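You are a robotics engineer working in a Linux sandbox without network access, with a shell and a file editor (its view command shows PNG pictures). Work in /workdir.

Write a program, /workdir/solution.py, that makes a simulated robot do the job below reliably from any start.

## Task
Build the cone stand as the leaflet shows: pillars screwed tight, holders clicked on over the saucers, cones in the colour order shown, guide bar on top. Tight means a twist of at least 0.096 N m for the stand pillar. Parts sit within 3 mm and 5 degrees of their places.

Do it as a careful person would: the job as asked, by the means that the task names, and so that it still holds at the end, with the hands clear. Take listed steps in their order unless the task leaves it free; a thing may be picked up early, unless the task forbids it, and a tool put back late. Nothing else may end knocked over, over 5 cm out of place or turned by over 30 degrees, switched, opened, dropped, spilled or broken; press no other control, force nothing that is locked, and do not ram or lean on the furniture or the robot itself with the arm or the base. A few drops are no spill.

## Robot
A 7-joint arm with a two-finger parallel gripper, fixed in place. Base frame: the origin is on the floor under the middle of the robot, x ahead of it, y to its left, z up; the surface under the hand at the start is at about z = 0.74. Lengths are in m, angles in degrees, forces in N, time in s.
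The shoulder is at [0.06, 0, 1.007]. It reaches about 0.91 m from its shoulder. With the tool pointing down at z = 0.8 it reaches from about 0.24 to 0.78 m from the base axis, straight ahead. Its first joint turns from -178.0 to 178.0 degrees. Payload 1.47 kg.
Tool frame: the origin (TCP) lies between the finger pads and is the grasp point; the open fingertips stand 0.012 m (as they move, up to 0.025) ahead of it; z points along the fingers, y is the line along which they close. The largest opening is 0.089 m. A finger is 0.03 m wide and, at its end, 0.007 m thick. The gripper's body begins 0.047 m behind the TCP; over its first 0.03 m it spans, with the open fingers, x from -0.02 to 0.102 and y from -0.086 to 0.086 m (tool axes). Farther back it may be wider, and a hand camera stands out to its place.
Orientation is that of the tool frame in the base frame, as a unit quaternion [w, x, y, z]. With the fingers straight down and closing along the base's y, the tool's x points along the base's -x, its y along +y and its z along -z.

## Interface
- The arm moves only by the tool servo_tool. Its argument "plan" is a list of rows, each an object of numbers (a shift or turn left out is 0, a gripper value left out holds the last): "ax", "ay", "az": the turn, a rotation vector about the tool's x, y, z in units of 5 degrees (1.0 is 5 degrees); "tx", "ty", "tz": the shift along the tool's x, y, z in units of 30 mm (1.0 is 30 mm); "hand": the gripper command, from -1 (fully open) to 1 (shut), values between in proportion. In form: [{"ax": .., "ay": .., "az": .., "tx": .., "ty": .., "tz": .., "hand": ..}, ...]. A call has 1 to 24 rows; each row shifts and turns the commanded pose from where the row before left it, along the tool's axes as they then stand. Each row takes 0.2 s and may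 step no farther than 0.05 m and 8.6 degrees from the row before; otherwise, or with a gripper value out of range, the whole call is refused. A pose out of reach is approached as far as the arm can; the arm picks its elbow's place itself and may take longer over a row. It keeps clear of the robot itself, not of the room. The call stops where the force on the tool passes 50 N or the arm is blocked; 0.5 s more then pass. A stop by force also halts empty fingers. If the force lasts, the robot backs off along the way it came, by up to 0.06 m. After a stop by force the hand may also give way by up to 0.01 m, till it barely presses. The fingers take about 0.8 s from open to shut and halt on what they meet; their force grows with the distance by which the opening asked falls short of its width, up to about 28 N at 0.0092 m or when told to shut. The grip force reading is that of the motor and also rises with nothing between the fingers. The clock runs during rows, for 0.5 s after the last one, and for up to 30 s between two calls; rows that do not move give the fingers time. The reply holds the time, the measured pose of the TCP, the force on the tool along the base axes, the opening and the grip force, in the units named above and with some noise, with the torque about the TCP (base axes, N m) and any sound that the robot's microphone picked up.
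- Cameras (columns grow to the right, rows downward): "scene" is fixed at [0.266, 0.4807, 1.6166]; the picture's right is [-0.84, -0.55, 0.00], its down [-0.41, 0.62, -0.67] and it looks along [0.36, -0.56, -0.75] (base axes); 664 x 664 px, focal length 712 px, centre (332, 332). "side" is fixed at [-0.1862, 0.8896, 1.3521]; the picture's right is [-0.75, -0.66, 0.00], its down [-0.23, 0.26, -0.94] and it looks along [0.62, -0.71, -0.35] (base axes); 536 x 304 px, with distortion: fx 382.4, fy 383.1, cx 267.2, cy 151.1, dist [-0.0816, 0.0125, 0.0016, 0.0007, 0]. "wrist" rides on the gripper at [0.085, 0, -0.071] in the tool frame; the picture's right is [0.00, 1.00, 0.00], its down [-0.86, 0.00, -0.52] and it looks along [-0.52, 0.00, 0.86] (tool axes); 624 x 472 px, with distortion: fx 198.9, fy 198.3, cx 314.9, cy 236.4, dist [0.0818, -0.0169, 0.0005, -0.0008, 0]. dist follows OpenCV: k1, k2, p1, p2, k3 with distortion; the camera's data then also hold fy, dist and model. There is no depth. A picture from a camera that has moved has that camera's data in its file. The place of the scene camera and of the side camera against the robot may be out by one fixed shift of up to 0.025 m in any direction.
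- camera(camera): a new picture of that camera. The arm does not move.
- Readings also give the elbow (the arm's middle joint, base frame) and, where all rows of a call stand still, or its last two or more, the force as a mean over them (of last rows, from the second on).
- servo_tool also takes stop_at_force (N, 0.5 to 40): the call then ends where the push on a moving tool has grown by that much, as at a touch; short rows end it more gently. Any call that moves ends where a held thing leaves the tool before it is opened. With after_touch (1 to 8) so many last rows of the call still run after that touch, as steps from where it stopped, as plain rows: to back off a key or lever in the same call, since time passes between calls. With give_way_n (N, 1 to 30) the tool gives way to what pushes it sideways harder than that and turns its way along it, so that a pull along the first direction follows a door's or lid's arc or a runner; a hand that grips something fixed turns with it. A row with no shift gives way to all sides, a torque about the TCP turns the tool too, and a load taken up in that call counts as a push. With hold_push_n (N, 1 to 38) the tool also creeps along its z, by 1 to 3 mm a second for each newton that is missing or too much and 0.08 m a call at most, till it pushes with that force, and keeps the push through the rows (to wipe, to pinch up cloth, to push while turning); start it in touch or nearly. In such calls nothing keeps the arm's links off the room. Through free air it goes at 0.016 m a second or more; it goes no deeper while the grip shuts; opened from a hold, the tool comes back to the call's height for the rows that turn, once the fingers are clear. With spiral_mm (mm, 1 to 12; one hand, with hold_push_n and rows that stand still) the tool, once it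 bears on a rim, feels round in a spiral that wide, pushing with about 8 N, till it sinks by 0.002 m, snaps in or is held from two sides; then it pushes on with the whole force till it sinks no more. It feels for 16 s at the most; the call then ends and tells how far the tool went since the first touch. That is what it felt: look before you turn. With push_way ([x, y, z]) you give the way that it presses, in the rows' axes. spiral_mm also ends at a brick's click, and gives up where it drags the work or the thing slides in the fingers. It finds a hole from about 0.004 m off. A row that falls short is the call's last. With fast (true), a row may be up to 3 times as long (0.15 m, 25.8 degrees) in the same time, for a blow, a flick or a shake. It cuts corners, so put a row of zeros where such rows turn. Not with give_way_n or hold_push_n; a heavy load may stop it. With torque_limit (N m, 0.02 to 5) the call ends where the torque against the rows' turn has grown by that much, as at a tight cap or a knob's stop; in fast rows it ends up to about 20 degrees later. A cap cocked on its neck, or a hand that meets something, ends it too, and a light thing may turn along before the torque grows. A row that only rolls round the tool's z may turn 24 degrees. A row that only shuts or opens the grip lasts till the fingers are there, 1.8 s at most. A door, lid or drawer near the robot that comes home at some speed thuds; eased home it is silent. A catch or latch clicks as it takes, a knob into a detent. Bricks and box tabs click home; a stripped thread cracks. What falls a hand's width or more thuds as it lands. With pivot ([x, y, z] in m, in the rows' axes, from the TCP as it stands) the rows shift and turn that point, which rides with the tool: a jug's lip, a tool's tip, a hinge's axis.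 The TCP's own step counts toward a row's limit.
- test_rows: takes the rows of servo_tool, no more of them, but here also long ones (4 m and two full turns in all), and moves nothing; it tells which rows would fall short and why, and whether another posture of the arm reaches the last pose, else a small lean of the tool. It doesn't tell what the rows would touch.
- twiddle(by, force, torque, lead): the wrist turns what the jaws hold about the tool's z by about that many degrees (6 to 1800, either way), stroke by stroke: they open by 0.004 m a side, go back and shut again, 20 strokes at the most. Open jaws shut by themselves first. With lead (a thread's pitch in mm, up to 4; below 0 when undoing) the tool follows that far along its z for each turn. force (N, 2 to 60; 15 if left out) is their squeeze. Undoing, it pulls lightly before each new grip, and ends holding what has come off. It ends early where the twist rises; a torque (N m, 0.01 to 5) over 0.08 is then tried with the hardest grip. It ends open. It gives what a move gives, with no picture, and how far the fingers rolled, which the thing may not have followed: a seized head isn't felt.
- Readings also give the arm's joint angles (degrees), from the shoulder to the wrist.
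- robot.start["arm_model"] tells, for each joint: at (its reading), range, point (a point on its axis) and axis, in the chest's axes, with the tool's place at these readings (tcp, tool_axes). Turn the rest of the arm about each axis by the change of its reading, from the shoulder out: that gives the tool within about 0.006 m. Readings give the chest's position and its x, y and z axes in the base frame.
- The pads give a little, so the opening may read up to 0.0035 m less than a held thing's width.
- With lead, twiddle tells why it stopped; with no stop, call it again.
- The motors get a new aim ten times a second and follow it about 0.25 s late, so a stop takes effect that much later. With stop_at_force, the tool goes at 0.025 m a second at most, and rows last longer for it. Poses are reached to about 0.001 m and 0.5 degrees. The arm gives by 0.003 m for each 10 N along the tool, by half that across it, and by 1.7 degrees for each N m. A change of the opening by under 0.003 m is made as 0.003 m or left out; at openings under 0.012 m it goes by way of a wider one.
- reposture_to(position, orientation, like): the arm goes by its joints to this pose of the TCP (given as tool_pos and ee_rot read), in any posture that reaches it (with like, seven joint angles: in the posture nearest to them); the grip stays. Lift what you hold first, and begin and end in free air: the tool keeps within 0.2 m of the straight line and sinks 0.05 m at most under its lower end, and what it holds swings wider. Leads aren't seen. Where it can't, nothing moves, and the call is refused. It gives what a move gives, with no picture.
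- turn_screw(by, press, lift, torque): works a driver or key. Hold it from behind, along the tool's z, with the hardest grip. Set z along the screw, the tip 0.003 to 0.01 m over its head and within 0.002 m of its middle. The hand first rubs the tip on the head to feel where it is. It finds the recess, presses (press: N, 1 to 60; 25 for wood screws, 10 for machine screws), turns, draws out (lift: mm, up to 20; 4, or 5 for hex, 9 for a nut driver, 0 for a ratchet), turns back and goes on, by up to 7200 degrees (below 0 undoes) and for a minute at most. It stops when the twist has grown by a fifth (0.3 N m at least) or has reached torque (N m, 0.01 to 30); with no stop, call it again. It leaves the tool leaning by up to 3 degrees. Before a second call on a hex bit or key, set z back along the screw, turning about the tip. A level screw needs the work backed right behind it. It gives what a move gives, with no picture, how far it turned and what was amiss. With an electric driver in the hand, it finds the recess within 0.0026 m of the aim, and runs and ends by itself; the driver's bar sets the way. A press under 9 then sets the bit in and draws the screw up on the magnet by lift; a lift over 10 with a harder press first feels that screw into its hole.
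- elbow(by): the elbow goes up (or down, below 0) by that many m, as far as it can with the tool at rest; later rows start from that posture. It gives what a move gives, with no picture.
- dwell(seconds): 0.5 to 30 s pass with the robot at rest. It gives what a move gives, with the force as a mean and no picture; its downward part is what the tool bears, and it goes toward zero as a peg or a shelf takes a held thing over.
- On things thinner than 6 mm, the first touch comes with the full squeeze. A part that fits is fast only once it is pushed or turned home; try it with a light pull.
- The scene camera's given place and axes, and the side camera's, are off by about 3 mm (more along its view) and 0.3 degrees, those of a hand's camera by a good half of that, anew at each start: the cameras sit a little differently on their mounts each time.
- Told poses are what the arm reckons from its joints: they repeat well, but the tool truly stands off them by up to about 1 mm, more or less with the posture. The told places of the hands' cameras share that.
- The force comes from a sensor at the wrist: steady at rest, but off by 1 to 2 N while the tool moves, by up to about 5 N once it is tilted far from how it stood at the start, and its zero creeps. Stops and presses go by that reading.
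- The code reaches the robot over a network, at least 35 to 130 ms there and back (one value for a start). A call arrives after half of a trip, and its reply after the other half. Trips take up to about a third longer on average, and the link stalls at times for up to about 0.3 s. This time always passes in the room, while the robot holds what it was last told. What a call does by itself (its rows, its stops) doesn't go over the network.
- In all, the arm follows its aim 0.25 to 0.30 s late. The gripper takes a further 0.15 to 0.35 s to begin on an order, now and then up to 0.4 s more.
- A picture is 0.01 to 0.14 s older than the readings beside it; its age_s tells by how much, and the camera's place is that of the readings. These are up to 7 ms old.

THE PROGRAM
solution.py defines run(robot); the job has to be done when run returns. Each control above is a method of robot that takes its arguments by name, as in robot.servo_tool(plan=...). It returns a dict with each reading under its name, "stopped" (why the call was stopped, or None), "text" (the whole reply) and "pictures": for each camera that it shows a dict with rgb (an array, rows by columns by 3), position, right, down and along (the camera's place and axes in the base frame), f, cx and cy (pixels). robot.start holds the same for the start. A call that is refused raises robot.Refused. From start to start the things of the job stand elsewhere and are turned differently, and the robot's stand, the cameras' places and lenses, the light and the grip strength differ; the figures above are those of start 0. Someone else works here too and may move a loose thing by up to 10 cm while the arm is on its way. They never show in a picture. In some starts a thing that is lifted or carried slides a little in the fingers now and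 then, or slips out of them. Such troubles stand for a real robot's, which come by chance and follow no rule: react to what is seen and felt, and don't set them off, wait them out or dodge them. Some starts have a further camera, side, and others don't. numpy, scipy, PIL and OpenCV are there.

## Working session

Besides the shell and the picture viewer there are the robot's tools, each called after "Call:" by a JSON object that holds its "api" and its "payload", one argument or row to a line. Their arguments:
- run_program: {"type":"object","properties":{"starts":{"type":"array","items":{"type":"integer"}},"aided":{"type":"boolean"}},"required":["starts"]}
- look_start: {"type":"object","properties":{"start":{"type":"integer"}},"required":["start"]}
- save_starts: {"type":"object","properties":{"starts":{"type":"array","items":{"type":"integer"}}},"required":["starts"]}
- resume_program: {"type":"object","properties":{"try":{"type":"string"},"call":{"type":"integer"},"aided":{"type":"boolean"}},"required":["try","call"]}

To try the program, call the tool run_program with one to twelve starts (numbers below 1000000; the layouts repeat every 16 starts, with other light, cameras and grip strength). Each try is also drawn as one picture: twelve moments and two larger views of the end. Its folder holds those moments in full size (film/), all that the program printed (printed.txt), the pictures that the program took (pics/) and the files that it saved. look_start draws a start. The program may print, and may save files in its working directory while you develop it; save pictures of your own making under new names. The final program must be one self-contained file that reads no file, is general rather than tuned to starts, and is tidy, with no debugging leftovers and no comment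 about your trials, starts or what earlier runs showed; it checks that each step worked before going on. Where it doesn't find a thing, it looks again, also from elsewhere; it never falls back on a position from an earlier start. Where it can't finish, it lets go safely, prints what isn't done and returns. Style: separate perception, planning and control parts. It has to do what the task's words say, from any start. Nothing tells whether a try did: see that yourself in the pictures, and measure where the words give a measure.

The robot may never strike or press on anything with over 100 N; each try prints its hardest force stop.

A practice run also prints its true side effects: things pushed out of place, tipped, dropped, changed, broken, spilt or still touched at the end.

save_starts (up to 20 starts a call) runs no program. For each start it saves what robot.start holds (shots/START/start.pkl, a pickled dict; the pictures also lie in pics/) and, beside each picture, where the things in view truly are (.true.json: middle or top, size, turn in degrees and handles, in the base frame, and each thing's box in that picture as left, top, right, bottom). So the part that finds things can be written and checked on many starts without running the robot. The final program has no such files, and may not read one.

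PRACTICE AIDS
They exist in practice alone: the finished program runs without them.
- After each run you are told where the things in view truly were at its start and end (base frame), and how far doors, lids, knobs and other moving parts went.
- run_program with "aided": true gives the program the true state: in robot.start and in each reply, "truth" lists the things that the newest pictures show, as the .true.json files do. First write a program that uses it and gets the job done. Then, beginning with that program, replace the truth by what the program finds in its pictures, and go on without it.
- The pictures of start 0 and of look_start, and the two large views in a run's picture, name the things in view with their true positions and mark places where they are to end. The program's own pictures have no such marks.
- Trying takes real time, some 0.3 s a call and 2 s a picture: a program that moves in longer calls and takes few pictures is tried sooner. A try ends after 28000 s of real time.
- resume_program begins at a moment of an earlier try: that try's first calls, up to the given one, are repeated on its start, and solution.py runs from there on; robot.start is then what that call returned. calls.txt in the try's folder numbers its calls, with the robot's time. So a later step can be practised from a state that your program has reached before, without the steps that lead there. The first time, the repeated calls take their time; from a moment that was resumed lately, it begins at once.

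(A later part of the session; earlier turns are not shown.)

```bash
cd /workdir; sed -n 1,330p src/d_perception.py
```

```text
# ======================================================================================
# Perception
# ======================================================================================

# Mean and spread of (greenness, log red/blue, log brightness), each less that of the table.
PALETTE = {
    "table": ((0.0, 0.0, 0.0), (0.018, 0.09, 0.35)),
    "wood": ((-0.037, 0.50, 0.25), (0.022, 0.12, 0.35)),
    "white": ((-0.085, 0.14, 0.65), (0.02, 0.08, 0.22)),
    "grey": ((-0.097, 0.02, 0.0), (0.02, 0.07, 0.25)),
    "black": ((-0.105, 0.09, -0.9), (0.03, 0.11, 0.25)),
    "cloth": ((-0.11, -0.29, 0.0), (0.025, 0.08, 0.45)),
    "teal": ((0.23, -0.62, -0.3), (0.07, 0.16, 0.4)),
    "red": ((-0.23, 1.15, -0.1), (0.06, 0.22, 0.4)),
    "yellow": ((0.29, 1.3, 0.1), (0.09, 0.22, 0.4))}
CONTRASTS = np.float32([[-1.5, 3.0, -1.5], [1.2, 0.0, -1.2], [1 / 3, 1 / 3, 1 / 3]])
FLAT = (0.0003, 0.1)  # slack of a thing that rests on a level surface
COARSE = (0.006, 0.004, 0.003, 0.002, 0.001, 0.001)  # how far edges are sought, round by round
FINE = (0.002, 0.0015, 0.001, 0.001)
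LEAST_NEAR_MATCH = 0.12
CELL = 0.004
GRID_X, GRID_Y = np.arange(0.2, 1.0, CELL), np.arange(-0.72, 0.72, CELL)


def log_colours(rgb):
    red, green, blue = cv2.split(np.log(cv2.GaussianBlur(np.float32(rgb), (0, 0), 0.7) + 4))
    return cv2.merge([green - (red + blue) / 2, red - blue, (red + green + blue) / 3])


def sample(image, pixels):
    """Bilinear values of an image at an array of (column, row) places."""
    shape = pixels.shape[:-1]
    flat = np.float32(pixels).reshape(-1, 2)
    padded = np.zeros((-(-max(len(flat), 1) // 512) * 512, 2), np.float32)
    padded[:len(flat)] = flat
    values = cv2.remap(image, padded.reshape(-1, 512, 2), None, cv2.INTER_LINEAR,
                       borderMode=cv2.BORDER_REPLICATE)
    return values.reshape(len(padded), -1)[:len(flat)].reshape(shape + image.shape[2:])


class Camera:
    """The wrist camera: its lens, the error of its mount and its colour cast."""

    def __init__(self, picture, tool):
        self.size = picture["rgb"].shape[1::-1]
        self.focal = np.array([picture["f"], picture.get("fy", picture["f"])])
        self.centre = np.array([picture["cx"], picture["cy"]]) - 0.5  # of pixel middles
        self.distortion = np.array(picture.get("dist", np.zeros(5)), float)
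        self.mount = inverse(tool) @ self.told_pose(picture)
        self.error = np.eye(4)
        self.table_colour = None
        matrix = np.array([[self.focal[0], 0, self.centre[0]], [0, self.focal[1], self.centre[1]],
                           [0, 0, 1]])
        pixels = np.float64(np.dstack(np.meshgrid(*map(np.arange, self.size))))
        flat = cv2.undistortPoints(pixels.reshape(-1, 1, 2), matrix, self.distortion)
        self.rays = unit(np.dstack([flat.reshape(pixels.shape), np.ones(pixels.shape[:2])]))
        self.masks = {}

    @staticmethod
    def told_pose(picture):
        return pose(picture["position"], np.transpose([picture[k] for k in ("right", "down", "along")]))

    def project(self, points):
        """Pixels of points in the camera's frame, and whether they fall in the picture."""
        depth = np.maximum(points[..., 2], 1e-4)
        x, y = np.clip(points[..., 0] / depth, -9, 9), np.clip(points[..., 1] / depth, -9, 9)
        k1, k2, p1, p2, k3 = self.distortion
        r2 = x * x + y * y
        radial = 1 + r2 * (k1 + r2 * (k2 + r2 * k3))
        pixels = np.stack([x * radial + 2 * p1 * x * y + p2 * (r2 + 2 * x * x),
                           y * radial + 2 * p2 * x * y + p1 * (r2 + 2 * y * y)], axis=-1)
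        pixels = pixels * self.focal + self.centre
        inside = np.all((pixels > 3) & (pixels < np.array(self.size) - 4), axis=-1)
        return pixels, inside & (r2 < 3.5) & (points[..., 2] > 0.02)

    def free_of_hand(self, opening):
        """1 where the hand does not block the picture."""
        key = round(opening / 0.002)
        if key not in self.masks:
            spheres = hand_spheres(key * 0.002)[:-len(CAMERA_BODY)]
            centres = apply(inverse(self.mount @ self.error), spheres[:, :3])
            ranges = np.linalg.norm(centres, axis=1)
            limits = np.sqrt(1 - np.minimum((spheres[:, 3] + 0.003) / ranges, 1) ** 2)
            free = np.all(self.rays[1::4, 1::4] @ unit(centres).T < limits, axis=-1)
            self.masks[key] = cv2.resize(np.float32(free), self.size)
        return self.masks[key]

    def balance(self, colours, free):
        """The table's colour in this picture; the table is the widest greenish area."""
        pixels = cv2.blur(colours, (5, 5))[::4, ::4][free[::4, ::4] > 0.5]
        if self.table_colour is None:
            counts, *edges = np.histogram2d(*pixels[:, :2].T, (60, 60), ((-0.1, 0.3), (-0.6, 0.6)))
            counts = ndimage.gaussian_filter(counts, 1.5)
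            rivals = np.argwhere((counts == ndimage.maximum_filter(counts, 7))
                                 & (counts > 0.25 * counts.max()))
            peak = max(rivals, key=lambda cell: cell[0] - 0.3 * cell[1])
            self.table_colour = np.array([edges[0][peak[0]], edges[1][peak[1]], 0.0])
            chroma_follows = True
        else:
            chroma_follows = False
        table = pixels[np.all(np.abs(pixels - self.table_colour)[:, :2] < (0.025, 0.1), axis=1)]
        if len(table) > 300:
            first = 0 if chroma_follows else 2
            self.table_colour[first:] = np.median(table, axis=0)[first:]
        return np.float32(self.table_colour)


class View:
    """One wrist picture, with each pixel's likelihood of each colour of the palette."""

    def __init__(self, camera, picture, tcp, opening):
        self.camera, self.rgb, self.opening = camera, picture["rgb"], opening
        self.tool = pose(tcp, camera.told_pose(picture)[:3, :3] @ camera.mount[:3, :3].T)
        self.free = camera.free_of_hand(opening)
        colours = log_colours(self.rgb)
        colours -= camera.balance(colours, self.free)
        self.contrast = cv2.transform(cv2.GaussianBlur(np.float32(self.rgb), (0, 0), 0.6), CONTRASTS)
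        smooth = cv2.GaussianBlur(colours, (0, 0), 0.8)
        odds = {}
        for name, (mean, spread) in PALETTE.items():
            misfit = cv2.transform(np.square((smooth - np.float32(mean)) / np.float32(spread)),
                                   np.ones((1, 3), np.float32))
            odds[name] = 1 / np.square(np.square(1 + misfit / 6))
        total = sum(odds.values()) + np.float32(0.002)
        self.likely = {name: value / total for name, value in odds.items()}
        self.likely["plain"] = 1 - sum(self.likely[name] for name in CONE_COLOURS + ("cloth", "black"))
        self.cues = {}

    @property
    def pose(self):
        return self.tool @ self.camera.mount @ self.camera.error

    def project(self, points):
        """Pixels of points in the base frame, and whether the hand leaves them in sight."""
        pixels, inside = self.camera.project(apply(inverse(self.pose), points))
        return pixels, inside & (sample(self.free, pixels) > 0.5)

    def leave_out(self, thing):
        """Marks the pixels that a thing covers as blocked."""
        self.free = self.free.copy()
        for solid in thing.kind.solids:
            points = apply(inverse(self.pose) @ thing.pose, np.vstack([solid.corners, solid.edge_points]))
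            pixels, inside = self.camera.project(points)
            if inside.any():
                hull = cv2.convexHull(np.int32(pixels[inside].round()))
                cv2.fillConvexPoly(self.free, hull, 0.0)
                cv2.polylines(self.free, [hull], True, 0.0, 9)

    def evidence(self, cue):
        """Per pixel: above 0 if it shows the cue, below 0 if it shows bare ground instead."""
        if cue not in self.cues and cue == "upright edges":
            self.cues[cue] = self.between_upright_edges()
        elif cue not in self.cues:
            ground = sum(self.likely[name] for name in ("table", "wood") if name != cue)
            self.cues[cue] = self.likely[cue] - 1.5 * ground
        return self.cues[cue]

    def between_upright_edges(self):
        """Evidence for a shiny post, which has no colour of its own: edges on both sides."""
        rays, project = self.camera.rays, self.camera.project
        pixels = project(rays)[0]
        way = np.float32(unit(project(rays + 0.01 * self.pose[2, :3])[0] - pixels))
        side = way[..., ::-1] * np.float32((1, -1))
        streaks = sum(sample(self.contrast, pixels + k * way) for k in range(-6, 7, 2)) / 7
        across, along = (np.linalg.norm(sample(image, pixels + step) - sample(image, pixels - step), axis=-1)
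                         for image, step in ((streaks, side), (cv2.blur(self.contrast, (3, 3)), way)))
        edges = np.clip((across - 1.5 * along) / (streaks[..., 2] + 8) / 0.05 - 0.4, 0, 1)
        left, right = (np.max([sample(edges, pixels + sign * k * side) for k in range(0, 15, 2)], axis=0)
                       for sign in (-1, 1))
        return 1.5 * np.minimum(left, right) * (self.likely["plain"] - self.likely["white"]) - 0.3


class Slices:
    """Evidence of several views, merged on level grids over the table."""

    def __init__(self, views):
        self.views, self.lookups, self.maps = views, {}, {}
        self.cells = np.dstack(np.meshgrid(GRID_X, GRID_Y, [0.0], indexing="ij"))

    def at(self, cue, height):
        if height not in self.lookups:
            projected = [view.project(self.cells + UP * (TABLE + height)) for view in self.views]
            self.lookups[height] = [(np.float32(pixels), seen) for pixels, seen in projected]
        if (cue, height) not in self.maps:
            lookups = self.lookups[height]
            total = sum(sample(view.evidence(cue), pixels) * seen
                        for view, (pixels, seen) in zip(self.views, lookups))
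            count = sum(np.float32(seen) for _, seen in lookups)
            self.maps[cue, height] = total / np.maximum(count, min(2, len(self.views)))
        return self.maps[cue, height]


@functools.lru_cache(maxsize=None)
def template(name, rest_index, yaw, height):
    """A kind's cross-section as a filter: its mean inside, less half the mean of a band round it."""
    kind = KINDS[name]
    frame = turn("z", yaw) @ kind.rests[rest_index].frame
    reach = int((np.abs(apply(frame, kind.solids[0].corners)[:, :2]).max() + 0.016) / CELL)
    steps = np.arange(-reach, reach + 1) * CELL
    cells = np.dstack(np.meshgrid(steps, steps, [height], indexing="ij"))
    inside = np.uint8(kind.solids[0].gap(apply(inverse(frame), cells)) < 0.0015)
    band = cv2.dilate(inside, cv2.getStructuringElement(cv2.MORPH_ELLIPSE, (7, 7))) - inside
    return np.float32(inside / max(inside.sum(), 1) - 0.5 * band / max(band.sum(), 1))


def search(kind, slices, limit):
    """The likeliest places of a kind, as (rest, pose on the table)."""
    found = []
    for index, rest in enumerate(kind.rests):
        scores = np.array([
            np.mean([cv2.filter2D(np.maximum(slices.at(rest.cue or kind.colour, height), -0.5), -1,
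                                  template(kind.name, index, yaw, height),
                                  borderType=cv2.BORDER_CONSTANT) for height in rest.slices], axis=0)
            for yaw in rest.yaws])
        best = scores.max(axis=0)
        peaks = np.argwhere((best == ndimage.maximum_filter(best, 9)) & (best > 0.2))
        for i, j in sorted(peaks, key=lambda cell: -best[tuple(cell)])[:limit]:
            place = shift(GRID_X[i], GRID_Y[j], TABLE) @ turn("z", rest.yaws[scores[:, i, j].argmax()])
            found.append((rest, place))
    return found


def outline(thing, view, others, with_rings=True):
    """The visible edge points of a thing, in pieces of (colour, points, ways, outward, on rim)."""
    eye = apply(inverse(thing.pose), view.pose[:3, 3])
    sight = unit(thing.middle - view.pose[:3, 3])
    nearby = [other for other in others if other is not thing and np.linalg.norm(
        np.cross(other.middle - thing.middle, sight)) < other.kind.radius + thing.kind.radius]
    blockers = [(inverse(other.pose) @ thing.pose, solid) for other in nearby for solid in other.kind.solids]

    def unhidden(points, keep, blockers):
        keep = np.flatnonzero(keep)
        keep = keep[view.project(apply(thing.pose, points[keep]))[1]]
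        for frame, blocker in blockers:
            starts = apply(frame, points[keep] + 0.004 * unit(eye - points[keep]))
            keep = keep[~blocker.hides(starts, apply(frame, eye), 0.001)]
        return keep

    pieces = []
    for solid in thing.kind.solids:
        if solid.colour is not None:
            points, faces = solid.edge_points, solid.edge_faces
            first, second = (np.sum(normals * unit(eye - points), axis=1) for normals in faces)
            rim = (first > 0) != (second > 0)
            own = [(np.eye(4), other) for other in thing.kind.solids if other is not solid]
            keep = unhidden(points, rim | (solid.edge_sharp & (first > 0.1) & (second > 0.1)), blockers + own)
            pieces.append((solid.colour, points[keep], solid.edge_ways[keep], (faces[0] + faces[1])[keep],
                           rim[keep]))
    for ring in thing.kind.rings if with_rings else ():
        towards = eye - ring.points
        keep = unhidden(ring.points, (unit(towards)[:, 2] > 0.35) & (np.linalg.norm(towards, axis=1) < 0.27),
                        blockers)
        pieces.append(("plain", ring.points[keep], ring.ways[keep], ring.outward[keep], keep < 0))
    return [piece for piece in pieces if len(piece[1])]


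def measure_edges(thing, view, pieces, reach):
    """Seeks each outline point's edge across the outline, about as far off as reach.

    Returns rows of: the miss in pixels, its weight, whether it is a rim point, and its
    derivatives by a small move of the thing (6) and of the camera (6).
    """
    frame = inverse(view.pose) @ thing.pose
    project, rows = view.camera.project, []
    for colour, points, ways, outward, rim in pieces:
        seen = apply(frame, points)
        pixels = project(seen)[0]
        slopes = np.stack([(project(seen + 1e-5 * axis)[0] - pixels) / 1e-5 for axis in np.eye(3)], -1)
        across = unit(np.einsum("nij,nj->ni", slopes, ways @ frame[:3, :3].T))[:, ::-1] * (1, -1)
        gain = np.einsum("ni,nij->nj", across, slopes)
        sign = np.where(np.sum(gain * (outward @ frame[:3, :3].T), axis=1) < 0, -1, 1)[:, None]
        across, gain = across * sign, gain * sign
        spread = np.clip(reach * np.linalg.norm(gain, axis=1), 1.2, 14)[:, None]
        span = int(2 * spread.max()) + 4
        steps = np.arange(-span, span + 0.1, 0.5)
        line = pixels[:, None] + steps[:, None] * across[:, None]
        sideways = across[:, None, ::-1] * (1, -1)
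        profile = sum(sample(view.contrast, line + k * sideways) for k in (-1.5, 0, 1.5)) / 3
        strength = np.linalg.norm(profile[:, 5:-3] - profile[:, 3:-5], axis=-1)
        strength /= profile[..., 2].mean(axis=1, keepdims=True) + 8
        steps, trust = steps[4:-4], np.ones_like(strength)
        own = sample(view.likely[colour], line)
        inner = np.maximum(own, np.roll(own, 4, axis=1)) if colour in CONE_COLOURS else own
        border = inner[:, :-8] - (0 if colour == "plain" else own[:, 8:])
        if colour == "black":  # it mirrors the colours round it, but stays darker than they are
            border = np.maximum(border, np.log((profile[:, 8:, 2] + 8) / (profile[:, :-8, 2] + 8)) - 0.2)
        trust[rim] = 0.15 + 0.85 * np.clip(border, 0, 1)[rim]
        peak = np.pad((strength[:, 1:-1] >= strength[:, :-2]) & (strength[:, 1:-1] > strength[:, 2:]),
                      ((0, 0), (1, 1)))
        merit = peak * trust * strength / (strength + 0.08) * (sample(view.free, line)[:, 4:-4] > 0.3)
        best = np.clip((merit * np.exp(-0.5 * (steps / spread) ** 2)).argmax(axis=1), 1, len(steps) - 2)
        each = np.arange(len(best))
        before, top, after = (strength[each, best + k] for k in (-1, 0, 1))
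        miss = steps[best] + np.clip(0.25 * (after - before) / (2 * top - before - after + 1e-9), -1, 1)
        own_gain = gain @ frame[:3, :3]
        weight = merit[each, best] / (1 + (miss / spread[:, 0] / 0.6) ** 2) * np.where(rim, 1, 0.5)
        underside = unit(outward) @ thing.pose[2, :3] < -0.6  # blurred by its own shadow
        rows.append(np.column_stack([
            miss, weight * np.where(underside, 0.4, 1), rim * np.where(underside, 0.4, 1),
            own_gain, np.cross(points - thing.kind.middle, own_gain), -gain, -np.cross(seen, gain)]))
    return np.vstack(rows) if rows else np.zeros((0, 15))


def stiffness(frame, places, angles, axes=np.eye(4)):
    """A prior on a pose, in its own axes, from its spreads along and about the given axes."""
    spreads = np.r_[places, np.radians(angles)]
    change = np.kron(np.eye(2), axes[:3, :3].T @ frame[:3, :3])
    return change.T @ np.diag(spreads ** -2) @ change


def resting_stiffness(thing, place=0.008, yaw=20.0):
    height, tilt = thing.slack
    return stiffness(thing.pose, (place, place, height), (tilt, tilt, yaw))


def confirmed_share(rows, frame):
    """The share of a rim that meets edges, on the side where that is least."""
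    rows = rows[rows[:, 2] > 0]
    overall = rows[:, 1].sum() / (rows[:, 2].sum() + 10)
    facing = unit(rows[:, 3:6] @ frame[:2, :3].T)
    sides = np.maximum(facing @ np.transpose(lathe((1, 0), sides=8))[:2], 0) ** 4
    weakest = ((rows[:, 1] @ sides + 3 * overall) / (rows[:, 2] @ sides + 3)).min()
    return np.sqrt(overall * weakest)


def normal_equations(rows):
    """Least squares for one view's rows, allowing that blur swells or shrinks the whole rim."""
    weights = rows[:, 1] / (1 + len(rows) / 60)
    columns = np.c_[rows[:, 3:], rows[:, 0], rows[:, 2] > 0]
    sums = columns.T @ (columns * weights[:, None])
```

```bash
cd /workdir; sed -n 330,610p src/d_perception.py
```

```text
    sums = columns.T @ (columns * weights[:, None])
    sums -= np.outer(sums[-1], sums[-1]) / (sums[-1, -1] + 1.5)
    return sums[:12, :12], sums[:12, 12]


def fit(priors, views, others, reaches=COARSE, calibrate=False):
    """Moves things so that their outlines meet the edges in the views.

    priors maps each thing to the stiffness with which it is tied to its present pose.
    With calibrate, the error of the camera's mount is fitted along with them.
    """
    things, camera = list(priors), views[0].camera
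    size = 6 * len(things) + 6
    moved = np.zeros(size)
    moved[-6:] = *camera.error[:3, 3], *rotation_between(np.eye(4), camera.error)
    ties = np.zeros((size, size))
    for k, thing in enumerate(things):
        ties[6 * k:6 * k + 6, 6 * k:6 * k + 6] = priors[thing]
    ties[-6:, -6:] = stiffness(np.eye(4), [0.003] * 3, [0.2] * 3)
    free = slice(0, size if calibrate else size - 6)
    for step_count, reach in enumerate(reaches):
        if step_count % 2 == 0:
            outlines = {thing: [outline(thing, view, others, reach <= 0.003) for view in views]
                        for thing in things}
        normal, pull = ties.copy(), -ties @ moved
        for k, thing in enumerate(things):
            per_view = [measure_edges(thing, view, pieces, reach)
                        for view, pieces in zip(views, outlines[thing])]
            index = np.r_[6 * k:6 * k + 6, size - 6:size]
            for rows in per_view:
                more_normal, more_pull = normal_equations(rows)
                normal[np.ix_(index, index)] += more_normal
                pull[index] += more_pull
            rows = np.vstack(per_view)
            thing.match = confirmed_share(rows, thing.pose)
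            thing.support = rows[:, 1].sum() / (len(rows) + 10)
        step = np.zeros(size)
        step[free] = np.linalg.solve(normal[free, free], pull[free])
        moved += step
        for k, thing in enumerate(things):
            middle = pose(thing.kind.middle)
            thing.pose = nudged(thing.pose @ middle, step[6 * k:6 * k + 6]) @ inverse(middle)
        camera.error = nudged(camera.error, step[-6:])


def best_fit(thing, trials, views, others):
    """Fits copies of a thing from trials of (pose, prior, reaches); the first has the benefit of doubt."""
    others = [other for other in others if other is not thing]
    copies = [Thing(thing.kind, frame, slack=thing.slack) for frame, _, _ in trials]
    for copy, (_, prior, reaches) in zip(copies, trials):
        fit({copy: prior}, views, others, reaches)
    return max(copies, key=lambda copy: copy.support * (1.2 if copy is copies[0] else 1.0))


def in_sight(thing, view):
    return view.project(apply(thing.pose, thing.kind.solids[0].edge_points))[1].mean()


def best_views(thing, views, count=4):
    """The views that show the thing from nearest by."""
    seeing = [view for view in views if in_sight(thing, view) > 0.3]
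    return sorted(seeing, key=lambda view: np.linalg.norm(view.pose[:3, 3] - thing.middle))[:count]


def clashes(thing, others):
    """Whether the thing would take up the same room as one of the others."""
    middle = thing.kind.solids[0].corners.mean(axis=0)
    core = apply(thing.pose, np.vstack([middle, (thing.kind.solids[0].corners + middle) / 2]))
    return any(other.gap(core).min() < -0.002 for other in others
               if other is not thing and (other.kind.colour != "wood" or thing.kind.colour == "wood"))


def level_under(point, things):
    """The height of the table, a board or the base under a point."""
    spot = np.array([point[0], point[1], TABLE + 0.004])
    plates = [thing.kind.solids[0] for thing in things if thing.kind.plate and thing.gap(spot) < 0]
    return TABLE + max((plate.corners[:, 2].max() for plate in plates), default=0.0)


def tilted_to(thing, tilt):
    """The thing's pose with its axis swung about its middle to that angle from the vertical."""
    hinge = unit(np.cross(UP, thing.pose[:3, 2])) * np.radians(tilt - thing.tilt)
    return pose(thing.middle, cv2.Rodrigues(hinge)[0] @ thing.pose[:3, :3]) @ pose(-thing.kind.middle)


def laid_flat(thing, level):
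    """The pose nearest to the thing's in which it rests on a level surface."""
    frame = tilted_to(thing, min(thing.kind.level_tilts, key=lambda tilt: abs(tilt - thing.tilt)))
    return shift(z=level - apply(frame, thing.kind.corners)[:, 2].min()) @ frame


def settle(thing, views, others):
    """Takes the thing to lie flat on what is under it, unless the views speak against that."""
    others = [other for other in others if other is not thing]
    level = level_under(thing.middle, others) if thing.kind.loose else TABLE
    flat = Thing(thing.kind, laid_flat(thing, level), slack=FLAT)
    corners = apply(flat.pose, thing.kind.corners) + 0.004 * UP
    sunk = any(other.gap(corners).min() < -0.002 for other in others if not other.kind.loose)
    if abs(flat.middle[2] - thing.middle[2]) < 0.006 and not (sunk and thing.kind.loose):
        fit({flat: resting_stiffness(flat)}, views, others, reaches=(0.003, 0.002, 0.001, 0.001))
        if flat.match > 0.9 * thing.match or not thing.kind.loose:
            thing.pose, thing.match, thing.slack = flat.pose, flat.match, flat.slack


def find(kind, count, slices, known, earlier=()):
    """Up to count things of a kind, apart from the known things. Earlier poses serve as hints."""
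    seeds = [(1.0, rest, place) for rest, place in search(kind, slices, 2 * count + 1)]
    if kind.name == "pillar":
        seeds += [(1.4, kind.rests[0], board.pose @ shift(*peg))
                  for board in known if board.kind.name == "pillar board" for peg in PEGS]
    starts = [(favour, Thing(kind, place @ turn("z", flip) @ rest.frame, slack=rest.slack))
              for favour, rest, place in seeds for flip in rest.flips]
    starts += [(1.1, Thing(kind, thing.pose, slack=thing.slack)) for thing in earlier]
    trials = []
    for favour, thing in starts:
        views = best_views(thing, slices.views)
        if views and not clashes(thing, known):
            fit({thing: resting_stiffness(thing)}, views, known)
            trials.append((favour * thing.match, thing, views))
    found = []
    for _, thing, views in sorted(trials, key=lambda trial: -trial[0]):
        if len(found) < count and thing.match > kind.least_match and not clashes(thing, known + found):
            settle(thing, views, known)
            found.append(thing)
    return found


def lettering_in_front(base, views):
    """Whether the base's lettering lies along its frame's -y edge rather than along its +y edge."""
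    strip = np.dstack(np.meshgrid(np.arange(-0.1, 0.1, 0.001), np.arange(0.041, 0.048, 0.001), [BASE_TOP]))
    ink = []
    for side in (-1, 1):
        wiggles = []
        for view in best_views(base, views):
            pixels, seen = view.project(apply(base.pose, strip * (1, side, 1)))
            shades = np.log(sample(view.contrast[..., 2], pixels) + 4)
            wiggles.append(np.abs(shades[:, 2:] - shades[:, :-2])[seen[:, 2:] & seen[:, :-2]])
        ink.append(np.median(np.concatenate(wiggles)))
    return ink[0] > ink[1]


def read_colour_order(leaflet, views):
    """The cones' colours from left to right in the leaflet's drawing of the finished stand."""
    panel = np.dstack(np.meshgrid(np.arange(0.005, 0.097, 0.001), np.arange(0.04, 0.095, 0.001), [0.0]))
    amounts = np.zeros((len(CONE_COLOURS),) + panel.shape[:2])
    for view in views:
        pixels, seen = view.project(apply(leaflet.pose @ LEAFLET_FACE, panel))
        if seen.all():
            amounts += [sample(view.likely[colour], pixels) for colour in CONE_COLOURS]
    columns = ndimage.gaussian_filter1d(amounts.sum(axis=1), 4, axis=1)
    places = columns.argmax(axis=1)
    if columns.max(axis=1).min() < 3 or np.diff(np.sort(places)).min() < 10:
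        return None
    return [CONE_COLOURS[k] for k in np.argsort(places)]


class Scene:
    """What is known of the things on the table and in the hand."""

    def __init__(self):
        self.things = []
        self.held, self.in_tool = None, None
        self.bare_table = self.cloth_height = np.zeros((len(GRID_X), len(GRID_Y)))

    def one(self, name):
        return next((thing for thing in self.things if thing.kind.name == name), None)

    def loose(self, name):
        return [thing for thing in self.things if thing.kind.name == name and thing.seat is None]

    def mounted(self, name=None):
        return [thing for thing in self.things
                if thing.seat is not None and name in (None, thing.kind.name)]

    def missing(self):
        return [kind.name for kind in KINDS.values()
                if sum(thing.kind is kind for thing in self.things) < kind.count]

    def take_stock(self, views):
        """Finds anew every thing that is neither mounted nor held."""
        slices, known = Slices(views), []
        kept = self.mounted() + [self.held] * (self.held is not None)
        for kind in KINDS.values():
            count = kind.count - sum(thing.kind is kind for thing in kept)
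            earlier = [thing for thing in self.loose(kind.name) if thing is not self.held]
            found = find(kind, count, slices, known, earlier) if count else []
            before = self.one(kind.name)
            if not kind.loose and before and found:
                if before.pose[:3, 0] @ found[0].pose[:3, 0] < 0 and kind.name == "base":
                    found[0].pose = found[0].pose @ turn("z", 180)
                before.pose = found[0].pose
            elif kind.name == "base" and found and not lettering_in_front(found[0], views):
                found[0].pose = found[0].pose @ turn("z", 180)
            known += [before] if before and not kind.loose else found
            if kind.name == "base":
                self.follow_base()
                known += self.mounted()
        self.things = known + [self.held] * (self.held is not None)
        self.bare_table = slices.at("table", 0.0) > 0.3
        self.cloth_height = np.max([height * (slices.at("cloth", height) > 0.5)
                                    for height in (0.012, 0.026, 0.04, 0.055)], axis=0)

    def calibrate(self, views):
        """Fits the camera's mount on the large flat things, seen from several headings."""
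        plates = [thing for thing in self.things if thing.kind.plate]
        for _ in range(2):
            for thing in plates:
                thing.pose = laid_flat(thing, TABLE)
            fit({thing: resting_stiffness(thing) for thing in plates}, views, self.things, calibrate=True)

    def follow_base(self):
        for thing in self.mounted():
            thing.pose = self.one("base").pose @ thing.seat

    def track(self, thing, views):
        """Refines a resting thing's pose from fresh views; False if it is not seen there."""
        before = thing.pose
        fit({thing: resting_stiffness(thing, 0.005, 10.0)}, views, self.things)
        if thing.match < thing.kind.least_match:
            thing.pose = before
        self.follow_base()
        return thing.pose is not before

    def refine(self, part, views):
        """Fits a loose part anew from close views; False if it is not seen there."""
        height, tilt = np.minimum(part.slack, (0.0015, 6.0))
        frames = [shift(x, y) @ part.pose for x, y in ((0, 0), (-0.005, 0), (0.005, 0), (0, -0.005), (0, 0.005))]
        if part.kind.name == "saucer" and part.slack != FLAT:
            frames += [tilted_to(part, part.tilt + more) for more in (-8, 8)]
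        trials = [(frame, stiffness(frame, (0.003, 0.003, height), (tilt, tilt, 8.0)), FINE) for frame in frames]
        best = best_fit(part, trials, views, self.things)
        part.match = best.match
        if best.match >= LEAST_NEAR_MATCH:
            part.pose = best.pose
        return best.match >= LEAST_NEAR_MATCH

    def confirm_seated(self, part, seat, view):
        """Whether a part just let go is seen on its seat; if not, it counts as loose where it is seen."""
        seated = self.one("base").pose @ seat
        firm = stiffness(seated, (0.001, 0.001, 0.0005), (0.5, 0.5, 1.0))
        frames = [part.pose] + [seated @ turn(axis, angle) for axis in "xy" for angle in (-12, 12)
                                if part.kind.name == "saucer"]
        best = best_fit(part, [(seated, firm, FINE)] + [
            (frame, stiffness(frame, (0.003, 0.003, 0.002), (6.0, 6.0, 3.0)), COARSE) for frame in frames],
            [view], self.things)
        part.pose, part.match, part.slack = best.pose, best.match, (0.002, 6.0)
        return best.match >= LEAST_NEAR_MATCH and distance(best.pose, seated) < 0.004 and best.tilt < 6

    def grasp(self, part, tool):
        """Notes a part as held; the pads have centred it and squared it up between them."""
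        frame = inverse(tool) @ part.pose @ pose(part.kind.middle)
        way = frame[:3, 0 if part.kind.name == "bar" else 2]
        if abs(way[1]) < 0.7:
            swing = np.cross(way, unit(way * (1, 0, 1)))
        else:
            swing = np.cross(way, (0, np.sign(way[1]), 0))
        centred = pose(frame[:3, 3] * (1, 0, 1), cv2.Rodrigues(swing)[0] @ frame[:3, :3])
        self.held, self.in_tool = part, centred @ pose(-part.kind.middle)

    def release(self, tool):
        self.held.pose = tool @ self.in_tool
        self.held = None

    def track_held(self, view):
        """Checks the held part's pose in the tool: it can slide and swing between the pads."""
        held, tool = self.held, view.tool
        pads = shift(z=fingertip_reach(view.opening) - 0.008)
        slips = [shift(x, 0, z) for x, z in ((0, -0.004), (0, 0.004), (0, 0.009), (-0.004, 0), (0.004, 0))]
        slips += [pads @ turn("y", angle) @ inverse(pads) for angle in (-8, 8)]
        frame = tool @ self.in_tool
        firm = stiffness(frame, (0.0003, 0.0003, 0.0003), (0.2, 0.3, 0.2), tool)
        slack = stiffness(frame, (0.003, 0.0003, 0.004), (0.5, 6.0, 0.5), tool)
        trials = [(frame, firm, FINE[2:]), (frame, slack, COARSE), (frame, slack, FINE)]
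        best = best_fit(held, trials + [(tool @ slip @ self.in_tool, slack, FINE) for slip in slips],
                        [view], self.things)
        held.pose, held.match, held.support = best.pose, best.match, best.support
        self.in_tool = inverse(tool) @ held.pose
```

```bash
cd /workdir; cat src/e_planning.py
```

```text
# ======================================================================================
# Planning
# ======================================================================================

LEAST_GAP = 0.0012
TRAVEL_GAP = 0.018
SEAT_HEIGHTS = {"pillar": BASE_TOP, "saucer": BASE_TOP, "holder": 0.020, "cone": 0.020,
                "bar": BASE_TOP + PILLAR_SHOULDER}
ENTRY_HEIGHTS = {"pillar": STUD_TOP, "saucer": SPINDLE_TOP, "holder": SPINDLE_TOP, "cone": 0.070,
                 "bar": BASE_TOP + PILLAR_LENGTH}


def family(kind):
    return kind.name.split()[-1]


@dataclass(eq=False)
class Grip:
    """A way to hold a part: its pose in the tool, and its width between the pads."""
    in_tool: np.ndarray
    width: float
    cost: float
    mounts: bool = False  # fit for putting the part on the base
    stands: bool = False  # fit for standing the part on its foot


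def across(height, lean, offset, depth, width):
    """A part's pose in the tool with its axis across the closing direction.

    The axis leans that much from the fingers; its point at that height lies at that
    offset from the middle of the pads and at that depth behind the fingertips.
    """
    return shift(offset, 0, fingertip_reach(width) - depth) @ turn("y", 180 + lean) @ shift(z=-height)


def both_ways(*values):
    return sorted({sign * value for value in values for sign in (1, -1)})


def side_grips(height, width, depths):
    """Grips for a round part that lies on its side."""
    return [Grip(across(height, lean, offset, depth, width), width,
                 40 * (max(depths) - depth) + 25 * abs(offset) + abs(abs(lean) - 50) / 150 + 0.1 * (lean > 0),
                 stands=abs(lean) <= 62)
            for lean in both_ways(42, 52, 62, 80, 96, 112, 126, 140) for offset in both_ways(0, 0.007)
            for depth in depths]


@functools.lru_cache(maxsize=None)
def grips_for(name, upright):
    leans = both_ways(0, 7, 13, 20)
    if name == "saucer":
        return [Grip(across(0.012, lean, offset, depth, 0.058), 0.058,
                     150 * (0.009 - depth) + 30 * abs(offset) + abs(lean) / 40, True, True)
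                for lean in leans for offset in both_ways(0, 0.007) for depth in (0.006, 0.0075, 0.009)]
    if name == "holder" and upright:
        return [Grip(across(0.05, lean, offset, 0.024, 0.029), 0.029,
                     30 * abs(offset) + abs(lean) / 30, abs(lean) <= 20, True)
                for lean in leans + both_ways(35) for offset in both_ways(0, 0.005)]
    if name == "holder":
        lengthwise = [Grip(shift(offset, 0, fingertip_reach(0.05) - depth) @ turn("x", 90) @ shift(z=-0.025),
                           0.05, 0.5 + 60 * (0.008 - depth) + 25 * abs(offset))
                      for offset in both_ways(0, 0.007) for depth in (-0.004, 0.002, 0.008)]
        return side_grips(0.027, 0.031, (0.004, 0.007, 0.011)) + lengthwise
    if name == "cone" and upright:
        return [Grip(across(0.066, lean, 0, 0.006, 0.045), 0.045, abs(lean) / 30, abs(lean) <= 30, True)
                for lean in leans + both_ways(30, 40, 50)]
    if name == "cone":
        return side_grips(0.06, 0.047, (0.005, 0.01, 0.016))
    if name == "pillar" and upright:
        return [Grip(across(0.145, lean, 0, 0.025, 0.017), 0.017, abs(lean) / 15, True)
                for lean in leans + both_ways(30)]
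    if name == "pillar":
        return [Grip(across(0.1, lean, offset, depth, 0.018), 0.018, 100 * (0.006 - depth) + abs(lean) / 60, True)
                for lean in both_ways(60, 75, 90) for offset in both_ways(0, 0.007) for depth in (0.003, 0.006)]
    return [Grip(across(0.008, lean, 0, depth, 0.02), 0.02, 80 * (0.011 - depth) + abs(lean) / 20, True)
            for lean in leans for depth in (0.006, 0.008, 0.011)]


def spins_of(thing):
    """The turns about its own axis that leave a part as it is, for the fingers."""
    if thing.kind.name == "bar":
        return 0, 180
    return range(0, 360, 60 if thing.kind.name == "pillar" and thing.tilt < 45 else 15)


def squared_up(thing):
    """The thing's pose; for a round one, spun so that its y axis is level."""
    if not thing.kind.round:
        return thing.pose
    axis = thing.pose[:3, 2]
    lean = axis if thing.tilt > 1 else thing.middle - SHOULDER
    return pose(thing.pose[:3, 3]) @ turn("z", bearing(lean)) @ turn("y", thing.tilt if thing.tilt > 1 else 0)


def spun_like(part, frame):
    """The part's pose, spun about its own axis to come nearest to the given frame."""
    if part.kind.round:
        swing = np.cross(frame[:3, 2], part.pose[:3, 2])
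        return pose(part.pose[:3, 3], cv2.Rodrigues(swing)[0] @ frame[:3, :3])
    return min((part.pose @ turn("z", spin) for spin in spins_of(part)),
               key=lambda spun: np.linalg.norm(rotation_between(frame, spun)))


def carried_spheres(kind, in_tool):
    """A row of spheres that covers a held part, in the tool frame."""
    sizes = np.ptp(kind.corners, axis=0)
    longest = np.argmax(sizes)
    steps = np.linspace(-0.45, 0.45, 2 + int(sizes[longest] / 0.02))[:, None] * sizes * np.eye(3)[longest]
    radius = np.sort(sizes)[1] / 2 + 0.002
    return np.c_[apply(in_tool, kind.middle + steps * (kind.name != "saucer")), np.full(len(steps), radius)]


@dataclass
class Move:
    """Take a part in a grip and bring it to its seat, or to a better resting pose."""
    part: Thing
    grip: Grip
    pick: np.ndarray
    opening: float
    seat: np.ndarray
    goals: tuple  # resting poses with their costs; None if the part goes to its seat
    cost: float
    failures: int = 0


class Planner:
    def __init__(self, scene):
        self.scene = scene
        self.setbacks = []  # tool poses at which something went wrong

    # ----- clearances -----

    def gaps(self, tools, spheres, skip=()):
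        """For each tool pose, the least gap to the ground and to the other things."""
        arm, _, reachable, _ = arm_posture(tools)
        centres = np.einsum("nij,sj->nsi", tools[:, :3, :3], spheres[:, :3]) + tools[:, None, :3, 3]
        centres = np.concatenate([centres, arm[..., :3]], axis=1)
        radii = np.r_[spheres[:, 3], arm[0, :, 3]]
        ground = np.where(reachable, (centres[..., 2] - radii).min(axis=1) - TABLE, -1.0)
        things = np.full(len(tools), 0.05)
        for thing in self.scene.things:
            live = np.flatnonzero(np.minimum(ground, things) > 0)
            if thing in skip or thing is self.scene.held or not len(live):
                continue
            local = apply(inverse(thing.pose), centres[live])
            low, high = thing.kind.corners.min(axis=0), thing.kind.corners.max(axis=0)
            near = np.maximum(low - local, local - high).max(axis=-1) - radii < 0.03
            gap = np.full(near.shape, np.inf)
            gap[near] = np.min([solid.gap(local[near]) for solid in thing.kind.solids], axis=0)
            least = ground if thing.kind.colour == "wood" else things
            least[live] = np.minimum(least[live], (gap - radii).min(axis=1))
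        return ground, things

    def cloth_depth(self, tools, spheres):
        centres = np.einsum("nij,sj->nsi", tools[:, :3, :3], spheres[:, :3]) + tools[:, None, :3, 3]
        cells = (centres[..., 1::-1] - (GRID_Y[0], GRID_X[0])) / CELL
        heights = sample(np.float32(self.scene.cloth_height), cells)
        return np.where(heights > 0, TABLE + heights - centres[..., 2] + spheres[:, 3], 0).max(axis=1).clip(0)

    def costs(self, tools, width, opening, part):
        """How awkward each tool pose is, with the fingers anywhere from width to opening."""
        tools = np.array(tools)
        lean = np.degrees(np.arccos(np.clip(-tools[:, 2, 2], -1, 1)))
        costs = np.full(len(tools), np.inf)
        raised = arm_posture(shift(z=0.04) @ tools)
        usable = np.flatnonzero((lean < 65) & raised.reachable
                                & (np.abs(raised.last_joint) < LAST_JOINT_RANGE))
        if len(usable):
            tools = tools[usable]
            spheres = np.vstack([hand_spheres(opening), finger_spheres(round(width, 3))])
            ground, things = self.gaps(tools, spheres, [part])
            cost = (0.4 * np.exp(-ground.clip(0) / 0.002) + 3 * np.exp(-things.clip(0) / 0.004)
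                    + 25 * self.cloth_depth(tools, spheres) + (lean[usable] / 70) ** 2
                    + raised.strain[usable])
            for setback in self.setbacks:
                cost += 1.5 * np.exp(-np.sum(np.square((tools - setback)[:, :3] / (0.4, 0.4, 0.2, 0.03)), axis=(1, 2)))
            costs[usable] = np.where(np.minimum(ground, things) > LEAST_GAP, cost, np.inf)
        return costs

    # ----- picking and placing -----

    def picks(self, part, grips):
        """For each grip, the best (cost, tool pose, opening) at which to take the part."""
        frames = np.array([squared_up(part) @ turn("z", spin) for spin in spins_of(part)])
        best = {}
        for width in {grip.width for grip in grips}:
            group = [grip for grip in grips if grip.width == width]
            tools = np.array([frames @ inverse(grip.in_tool) for grip in group])
            sideways = np.abs(tools[..., 2, 1])
            for play, extra in ((0.02, 0.0), (0.011, 0.4)):
                costs = self.costs(tools.reshape(-1, 4, 4), width, width + play, part).reshape(sideways.shape)
                for grip, row, poses in zip(group, costs + extra + 1.5 * sideways, tools):
                    if row.min() < best.get(grip, (np.inf,))[0]:
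                        best[grip] = (row.min(), poses[row.argmin()], width + play)
        return best

    def best_goal(self, part, grip, in_tool, goals, extras, near=None):
        """The least awkward end pose for a part in a grip, as (cost, pose); near is a tool pose to keep to."""
        tools = np.array(goals) @ inverse(in_tool)
        costs = self.costs(tools, grip.width, grip.width + 0.012, part) + extras
        if near is not None:
            costs += np.linalg.norm((tools - near)[:, :3] * (0.5, 0.5, 0.5, 3), axis=(1, 2))
        return costs.min(), goals[costs.argmin()]

    def goal_of(self, move, near=None):
        """Where the held part is to end, as it now sits in the fingers; None if there is no room."""
        goals = move.goals or self.seat_goals(move.part, move.seat)
        cost, goal = self.best_goal(move.part, move.grip, self.scene.in_tool, *goals, near)
        return goal if np.isfinite(cost) else None

    def seat_goals(self, part, seat):
        spins = (0, 180) if part.kind.name == "bar" else range(0, 360, 15)
        return [self.scene.one("base").pose @ seat @ turn("z", spin) for spin in spins], 0.0

    def free_spots(self, part, count=3):
        """Places on the bare table with room all round, not far from the part."""
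        room = ndimage.distance_transform_edt(ndimage.binary_closing(self.scene.bare_table, iterations=2)) * CELL
        spots = []
        for radius, azimuth in itertools.product(np.arange(0.3, 0.62, 0.04), range(-70, 71, 7)):
            spot = around_shoulder(radius, azimuth, TABLE)[:3, 3]
            cell = np.round((spot[:2] - (GRID_X[0], GRID_Y[0])) / CELL).astype(int)
            if 0 <= cell[0] < len(GRID_X) and 0 <= cell[1] < len(GRID_Y):
                column = spot + np.outer((0.004, 0.015, 0.05), UP)
                clear = min([room[tuple(cell)]] + [thing.gap(column).min() for thing in self.scene.things
                                                   if thing is not part])
                if clear > part.kind.radius + 0.012:
                    away = np.linalg.norm(spot - part.middle)
                    spots.append((8 * max(0.11 - clear, 0) + 0.8 * away + 2 * abs(radius - 0.42), spot))
        chosen = []
        for cost, spot in sorted(spots, key=lambda entry: entry[0]):
            if len(chosen) < count and all(np.linalg.norm(spot - other) > 0.1 for _, other in chosen):
                chosen.append((cost, spot))
        return chosen

    def standing_goals(self, part):
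        entries = [(pose(spot) @ turn("z", spin), cost)
                   for cost, spot in self.free_spots(part) for spin in range(0, 360, 30)]
        return [goal for goal, _ in entries], np.array([cost for _, cost in entries])

    def lying_goals(self, part):
        """Poses on the side from which the part can be stood up next."""
        grips = [grip for grip in grips_for(family(part.kind), False) if grip.stands]
        entries = []
        for (cost, spot), heading in itertools.product(self.free_spots(part, 2), range(0, 360, 45)):
            ghost = Thing(part.kind, pose(spot) @ turn("z", heading) @ turn("y", 90) @ pose(-part.kind.middle))
            frame = laid_flat(ghost, TABLE)
            tools = [frame @ turn("z", spin) @ inverse(grip.in_tool) for grip in grips[::5] for spin in (0, 180)]
            cost += self.costs(tools, grips[0].width, grips[0].width + 0.02, part).min()
            entries += [(frame @ turn("z", spin), cost) for spin in range(0, 360, 45)]
        return [goal for goal, _ in entries], np.array([cost for _, cost in entries])

    def plan(self, part, seat):
        """The next move that brings a part towards its seat, or None."""
        upright = part.tilt < 45
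        picks = self.picks(part, grips_for(family(part.kind), upright))
        ranked = sorted(picks, key=lambda grip: picks[grip][0] + grip.cost)
        options = [(0.0, lambda grip: grip.mounts, None), (1.5, lambda grip: grip.stands, self.standing_goals)]
        if not upright and part.kind.round:
            options.append((3.7, lambda grip: True, self.lying_goals))
        best = None
        for toll, suits, resting_goals in options:
            goals = None
            for grip in filter(suits, ranked):
                cost = toll + grip.cost + picks[grip][0]
                if best and cost >= best.cost:
                    break
                goals = goals or (resting_goals(part) if resting_goals else self.seat_goals(part, seat))
                if not goals[0]:
                    break
                cost += self.best_goal(part, grip, grip.in_tool, *goals)[0]
                if cost < (best.cost if best else np.inf):
                    best = Move(part, grip, *picks[grip][1:], seat, resting_goals and goals, cost)
        return best

    def screwing_pose(self, pillar):
        """The tool straight over a pillar, with the last joint in the middle of its range."""
        top = pose(pillar.pose[:3, 3]) @ turn("z", bearing(pillar.middle - SHOULDER) + 180)
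        return top @ inverse(across(0.145, 0, 0, 0.025, 0.017))

    def press_pose(self, holder, skip):
        """A tool pose with the shut fingertips bearing on the middle of a holder's top."""
        top = pose(apply(holder.pose, (0, 0, 0.05)))
        ways = [(lean, offset) for lean in both_ways(0, 6, 12, 18, 24)
                for offset in ((-0.007, 0, 0.007) if lean == 0 else (0.015 * np.sign(lean),))]
        entries = [(top @ turn("z", spin) @ inverse(across(0, lean, offset, 0, 0)), abs(lean) / 30 + 30 * abs(offset))
                   for lean, offset in ways for spin in range(0, 360, 15)]
        costs = self.costs([tool for tool, _ in entries], 0, 0, skip) + [cost for _, cost in entries]
        return entries[costs.argmin()][0] if np.isfinite(costs.min()) else None

    # ----- travel -----

    def route(self, start, goal, opening):
        """Legs of tool poses from start to goal: up, across on the lowest clear way, and down."""
        spheres = hand_spheres(opening)
        if self.scene.held:
            spheres = np.vstack([spheres, carried_spheres(self.scene.held.kind, self.scene.in_tool)])
        options = []
        for height, inward, straighten in itertools.product(np.arange(0.8, 1.2, 0.025),
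                                                            (1.0, 0.62, 0.52, 0.42, 0.32), (False, True)):
            if height >= min(start[2, 3], goal[2, 3]) - 0.025:
                ends = [lifted(end, height) for end in (start, goal)]
                vias = [drawn_in(end, max(height, end[2, 3]), inward, straighten) for end in ends]
                stops = [start, ends[0], *vias, ends[1], goal]
                options.append((sum(map(distance, stops, stops[1:])) + 0.5 * height + 0.4 * straighten, stops))
        for margin in (TRAVEL_GAP, TRAVEL_GAP / 3):
            for _, stops in sorted(options, key=lambda option: option[0]):
                legs = [sweep(a, b) for a, b in zip(stops, stops[1:])]
                poses = np.array([stops[1]] + legs[1] + legs[2] + legs[3])
                if (np.abs(np.diff(arm_posture(poses).last_joint)) < 40).all():
                    clear = np.minimum(*self.gaps(poses, spheres)) - self.cloth_depth(poses, spheres)
                    if (clear > margin).all():
                        return [leg for leg in legs if leg]
        return None


def lifted(tool, height):
    """The pose raised straight up towards a height, as far as the arm reaches."""
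    poses = np.array([shift(z=rise) @ tool for rise in np.linspace(0, max(height - tool[2, 3], 0), 9)])
    return poses[max(np.cumprod(arm_posture(poses[1:]).reachable).sum(), 0)]


def drawn_in(tool, height, radius, straighten):
    """The pose at that height, drawn in to at most that far from the shoulder's axis."""
    own_radius, azimuth, _, twist, *swing = polar(tool)
    return from_polar(min(own_radius, radius), azimuth, height, twist, *np.multiply(swing, not straighten))


def polar(tool):
    """Radius and azimuth about the shoulder, height, and twist and swing against that azimuth."""
    outward = tool[:2, 3] - SHOULDER[:2]
    local = turn("z", -bearing(outward))[:3, :3] @ tool[:3, :3]
    swing = unit(np.cross(-UP, local[:, 2])) * np.radians(angle_between(-UP, local[:, 2]))
    twist = bearing(cv2.Rodrigues(-swing)[0] @ local[:, 0])
    return np.array([np.linalg.norm(outward), bearing(outward), tool[2, 3], twist, *swing])


def from_polar(radius, azimuth, height, twist, *swing):
    lean = pose(rotation=cv2.Rodrigues(np.array(swing))[0])
    return around_shoulder(radius, azimuth, height) @ lean @ pointing(twist)


def sweep(start, goal):
    """Poses from start (left out) to goal, on a way that keeps the arm's posture."""
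    first, last = polar(start), polar(goal)
    change = np.abs(last - first)
    way = np.linalg.norm([change[0], np.radians(change[1]) * max(first[0], last[0]), change[2]])
    angle = abs(last[1] - first[1] + last[3] - first[3]) + np.degrees(np.linalg.norm(change[4:]))
    angle += change[1] * max(np.linalg.norm(first[4:]), np.linalg.norm(last[4:]))
    count = int(np.ceil(max(way / 0.028, angle / 7.0) - 1e-3))
    return [from_polar(*step) for step in np.linspace(first, last, count + 1)[1:]]
```

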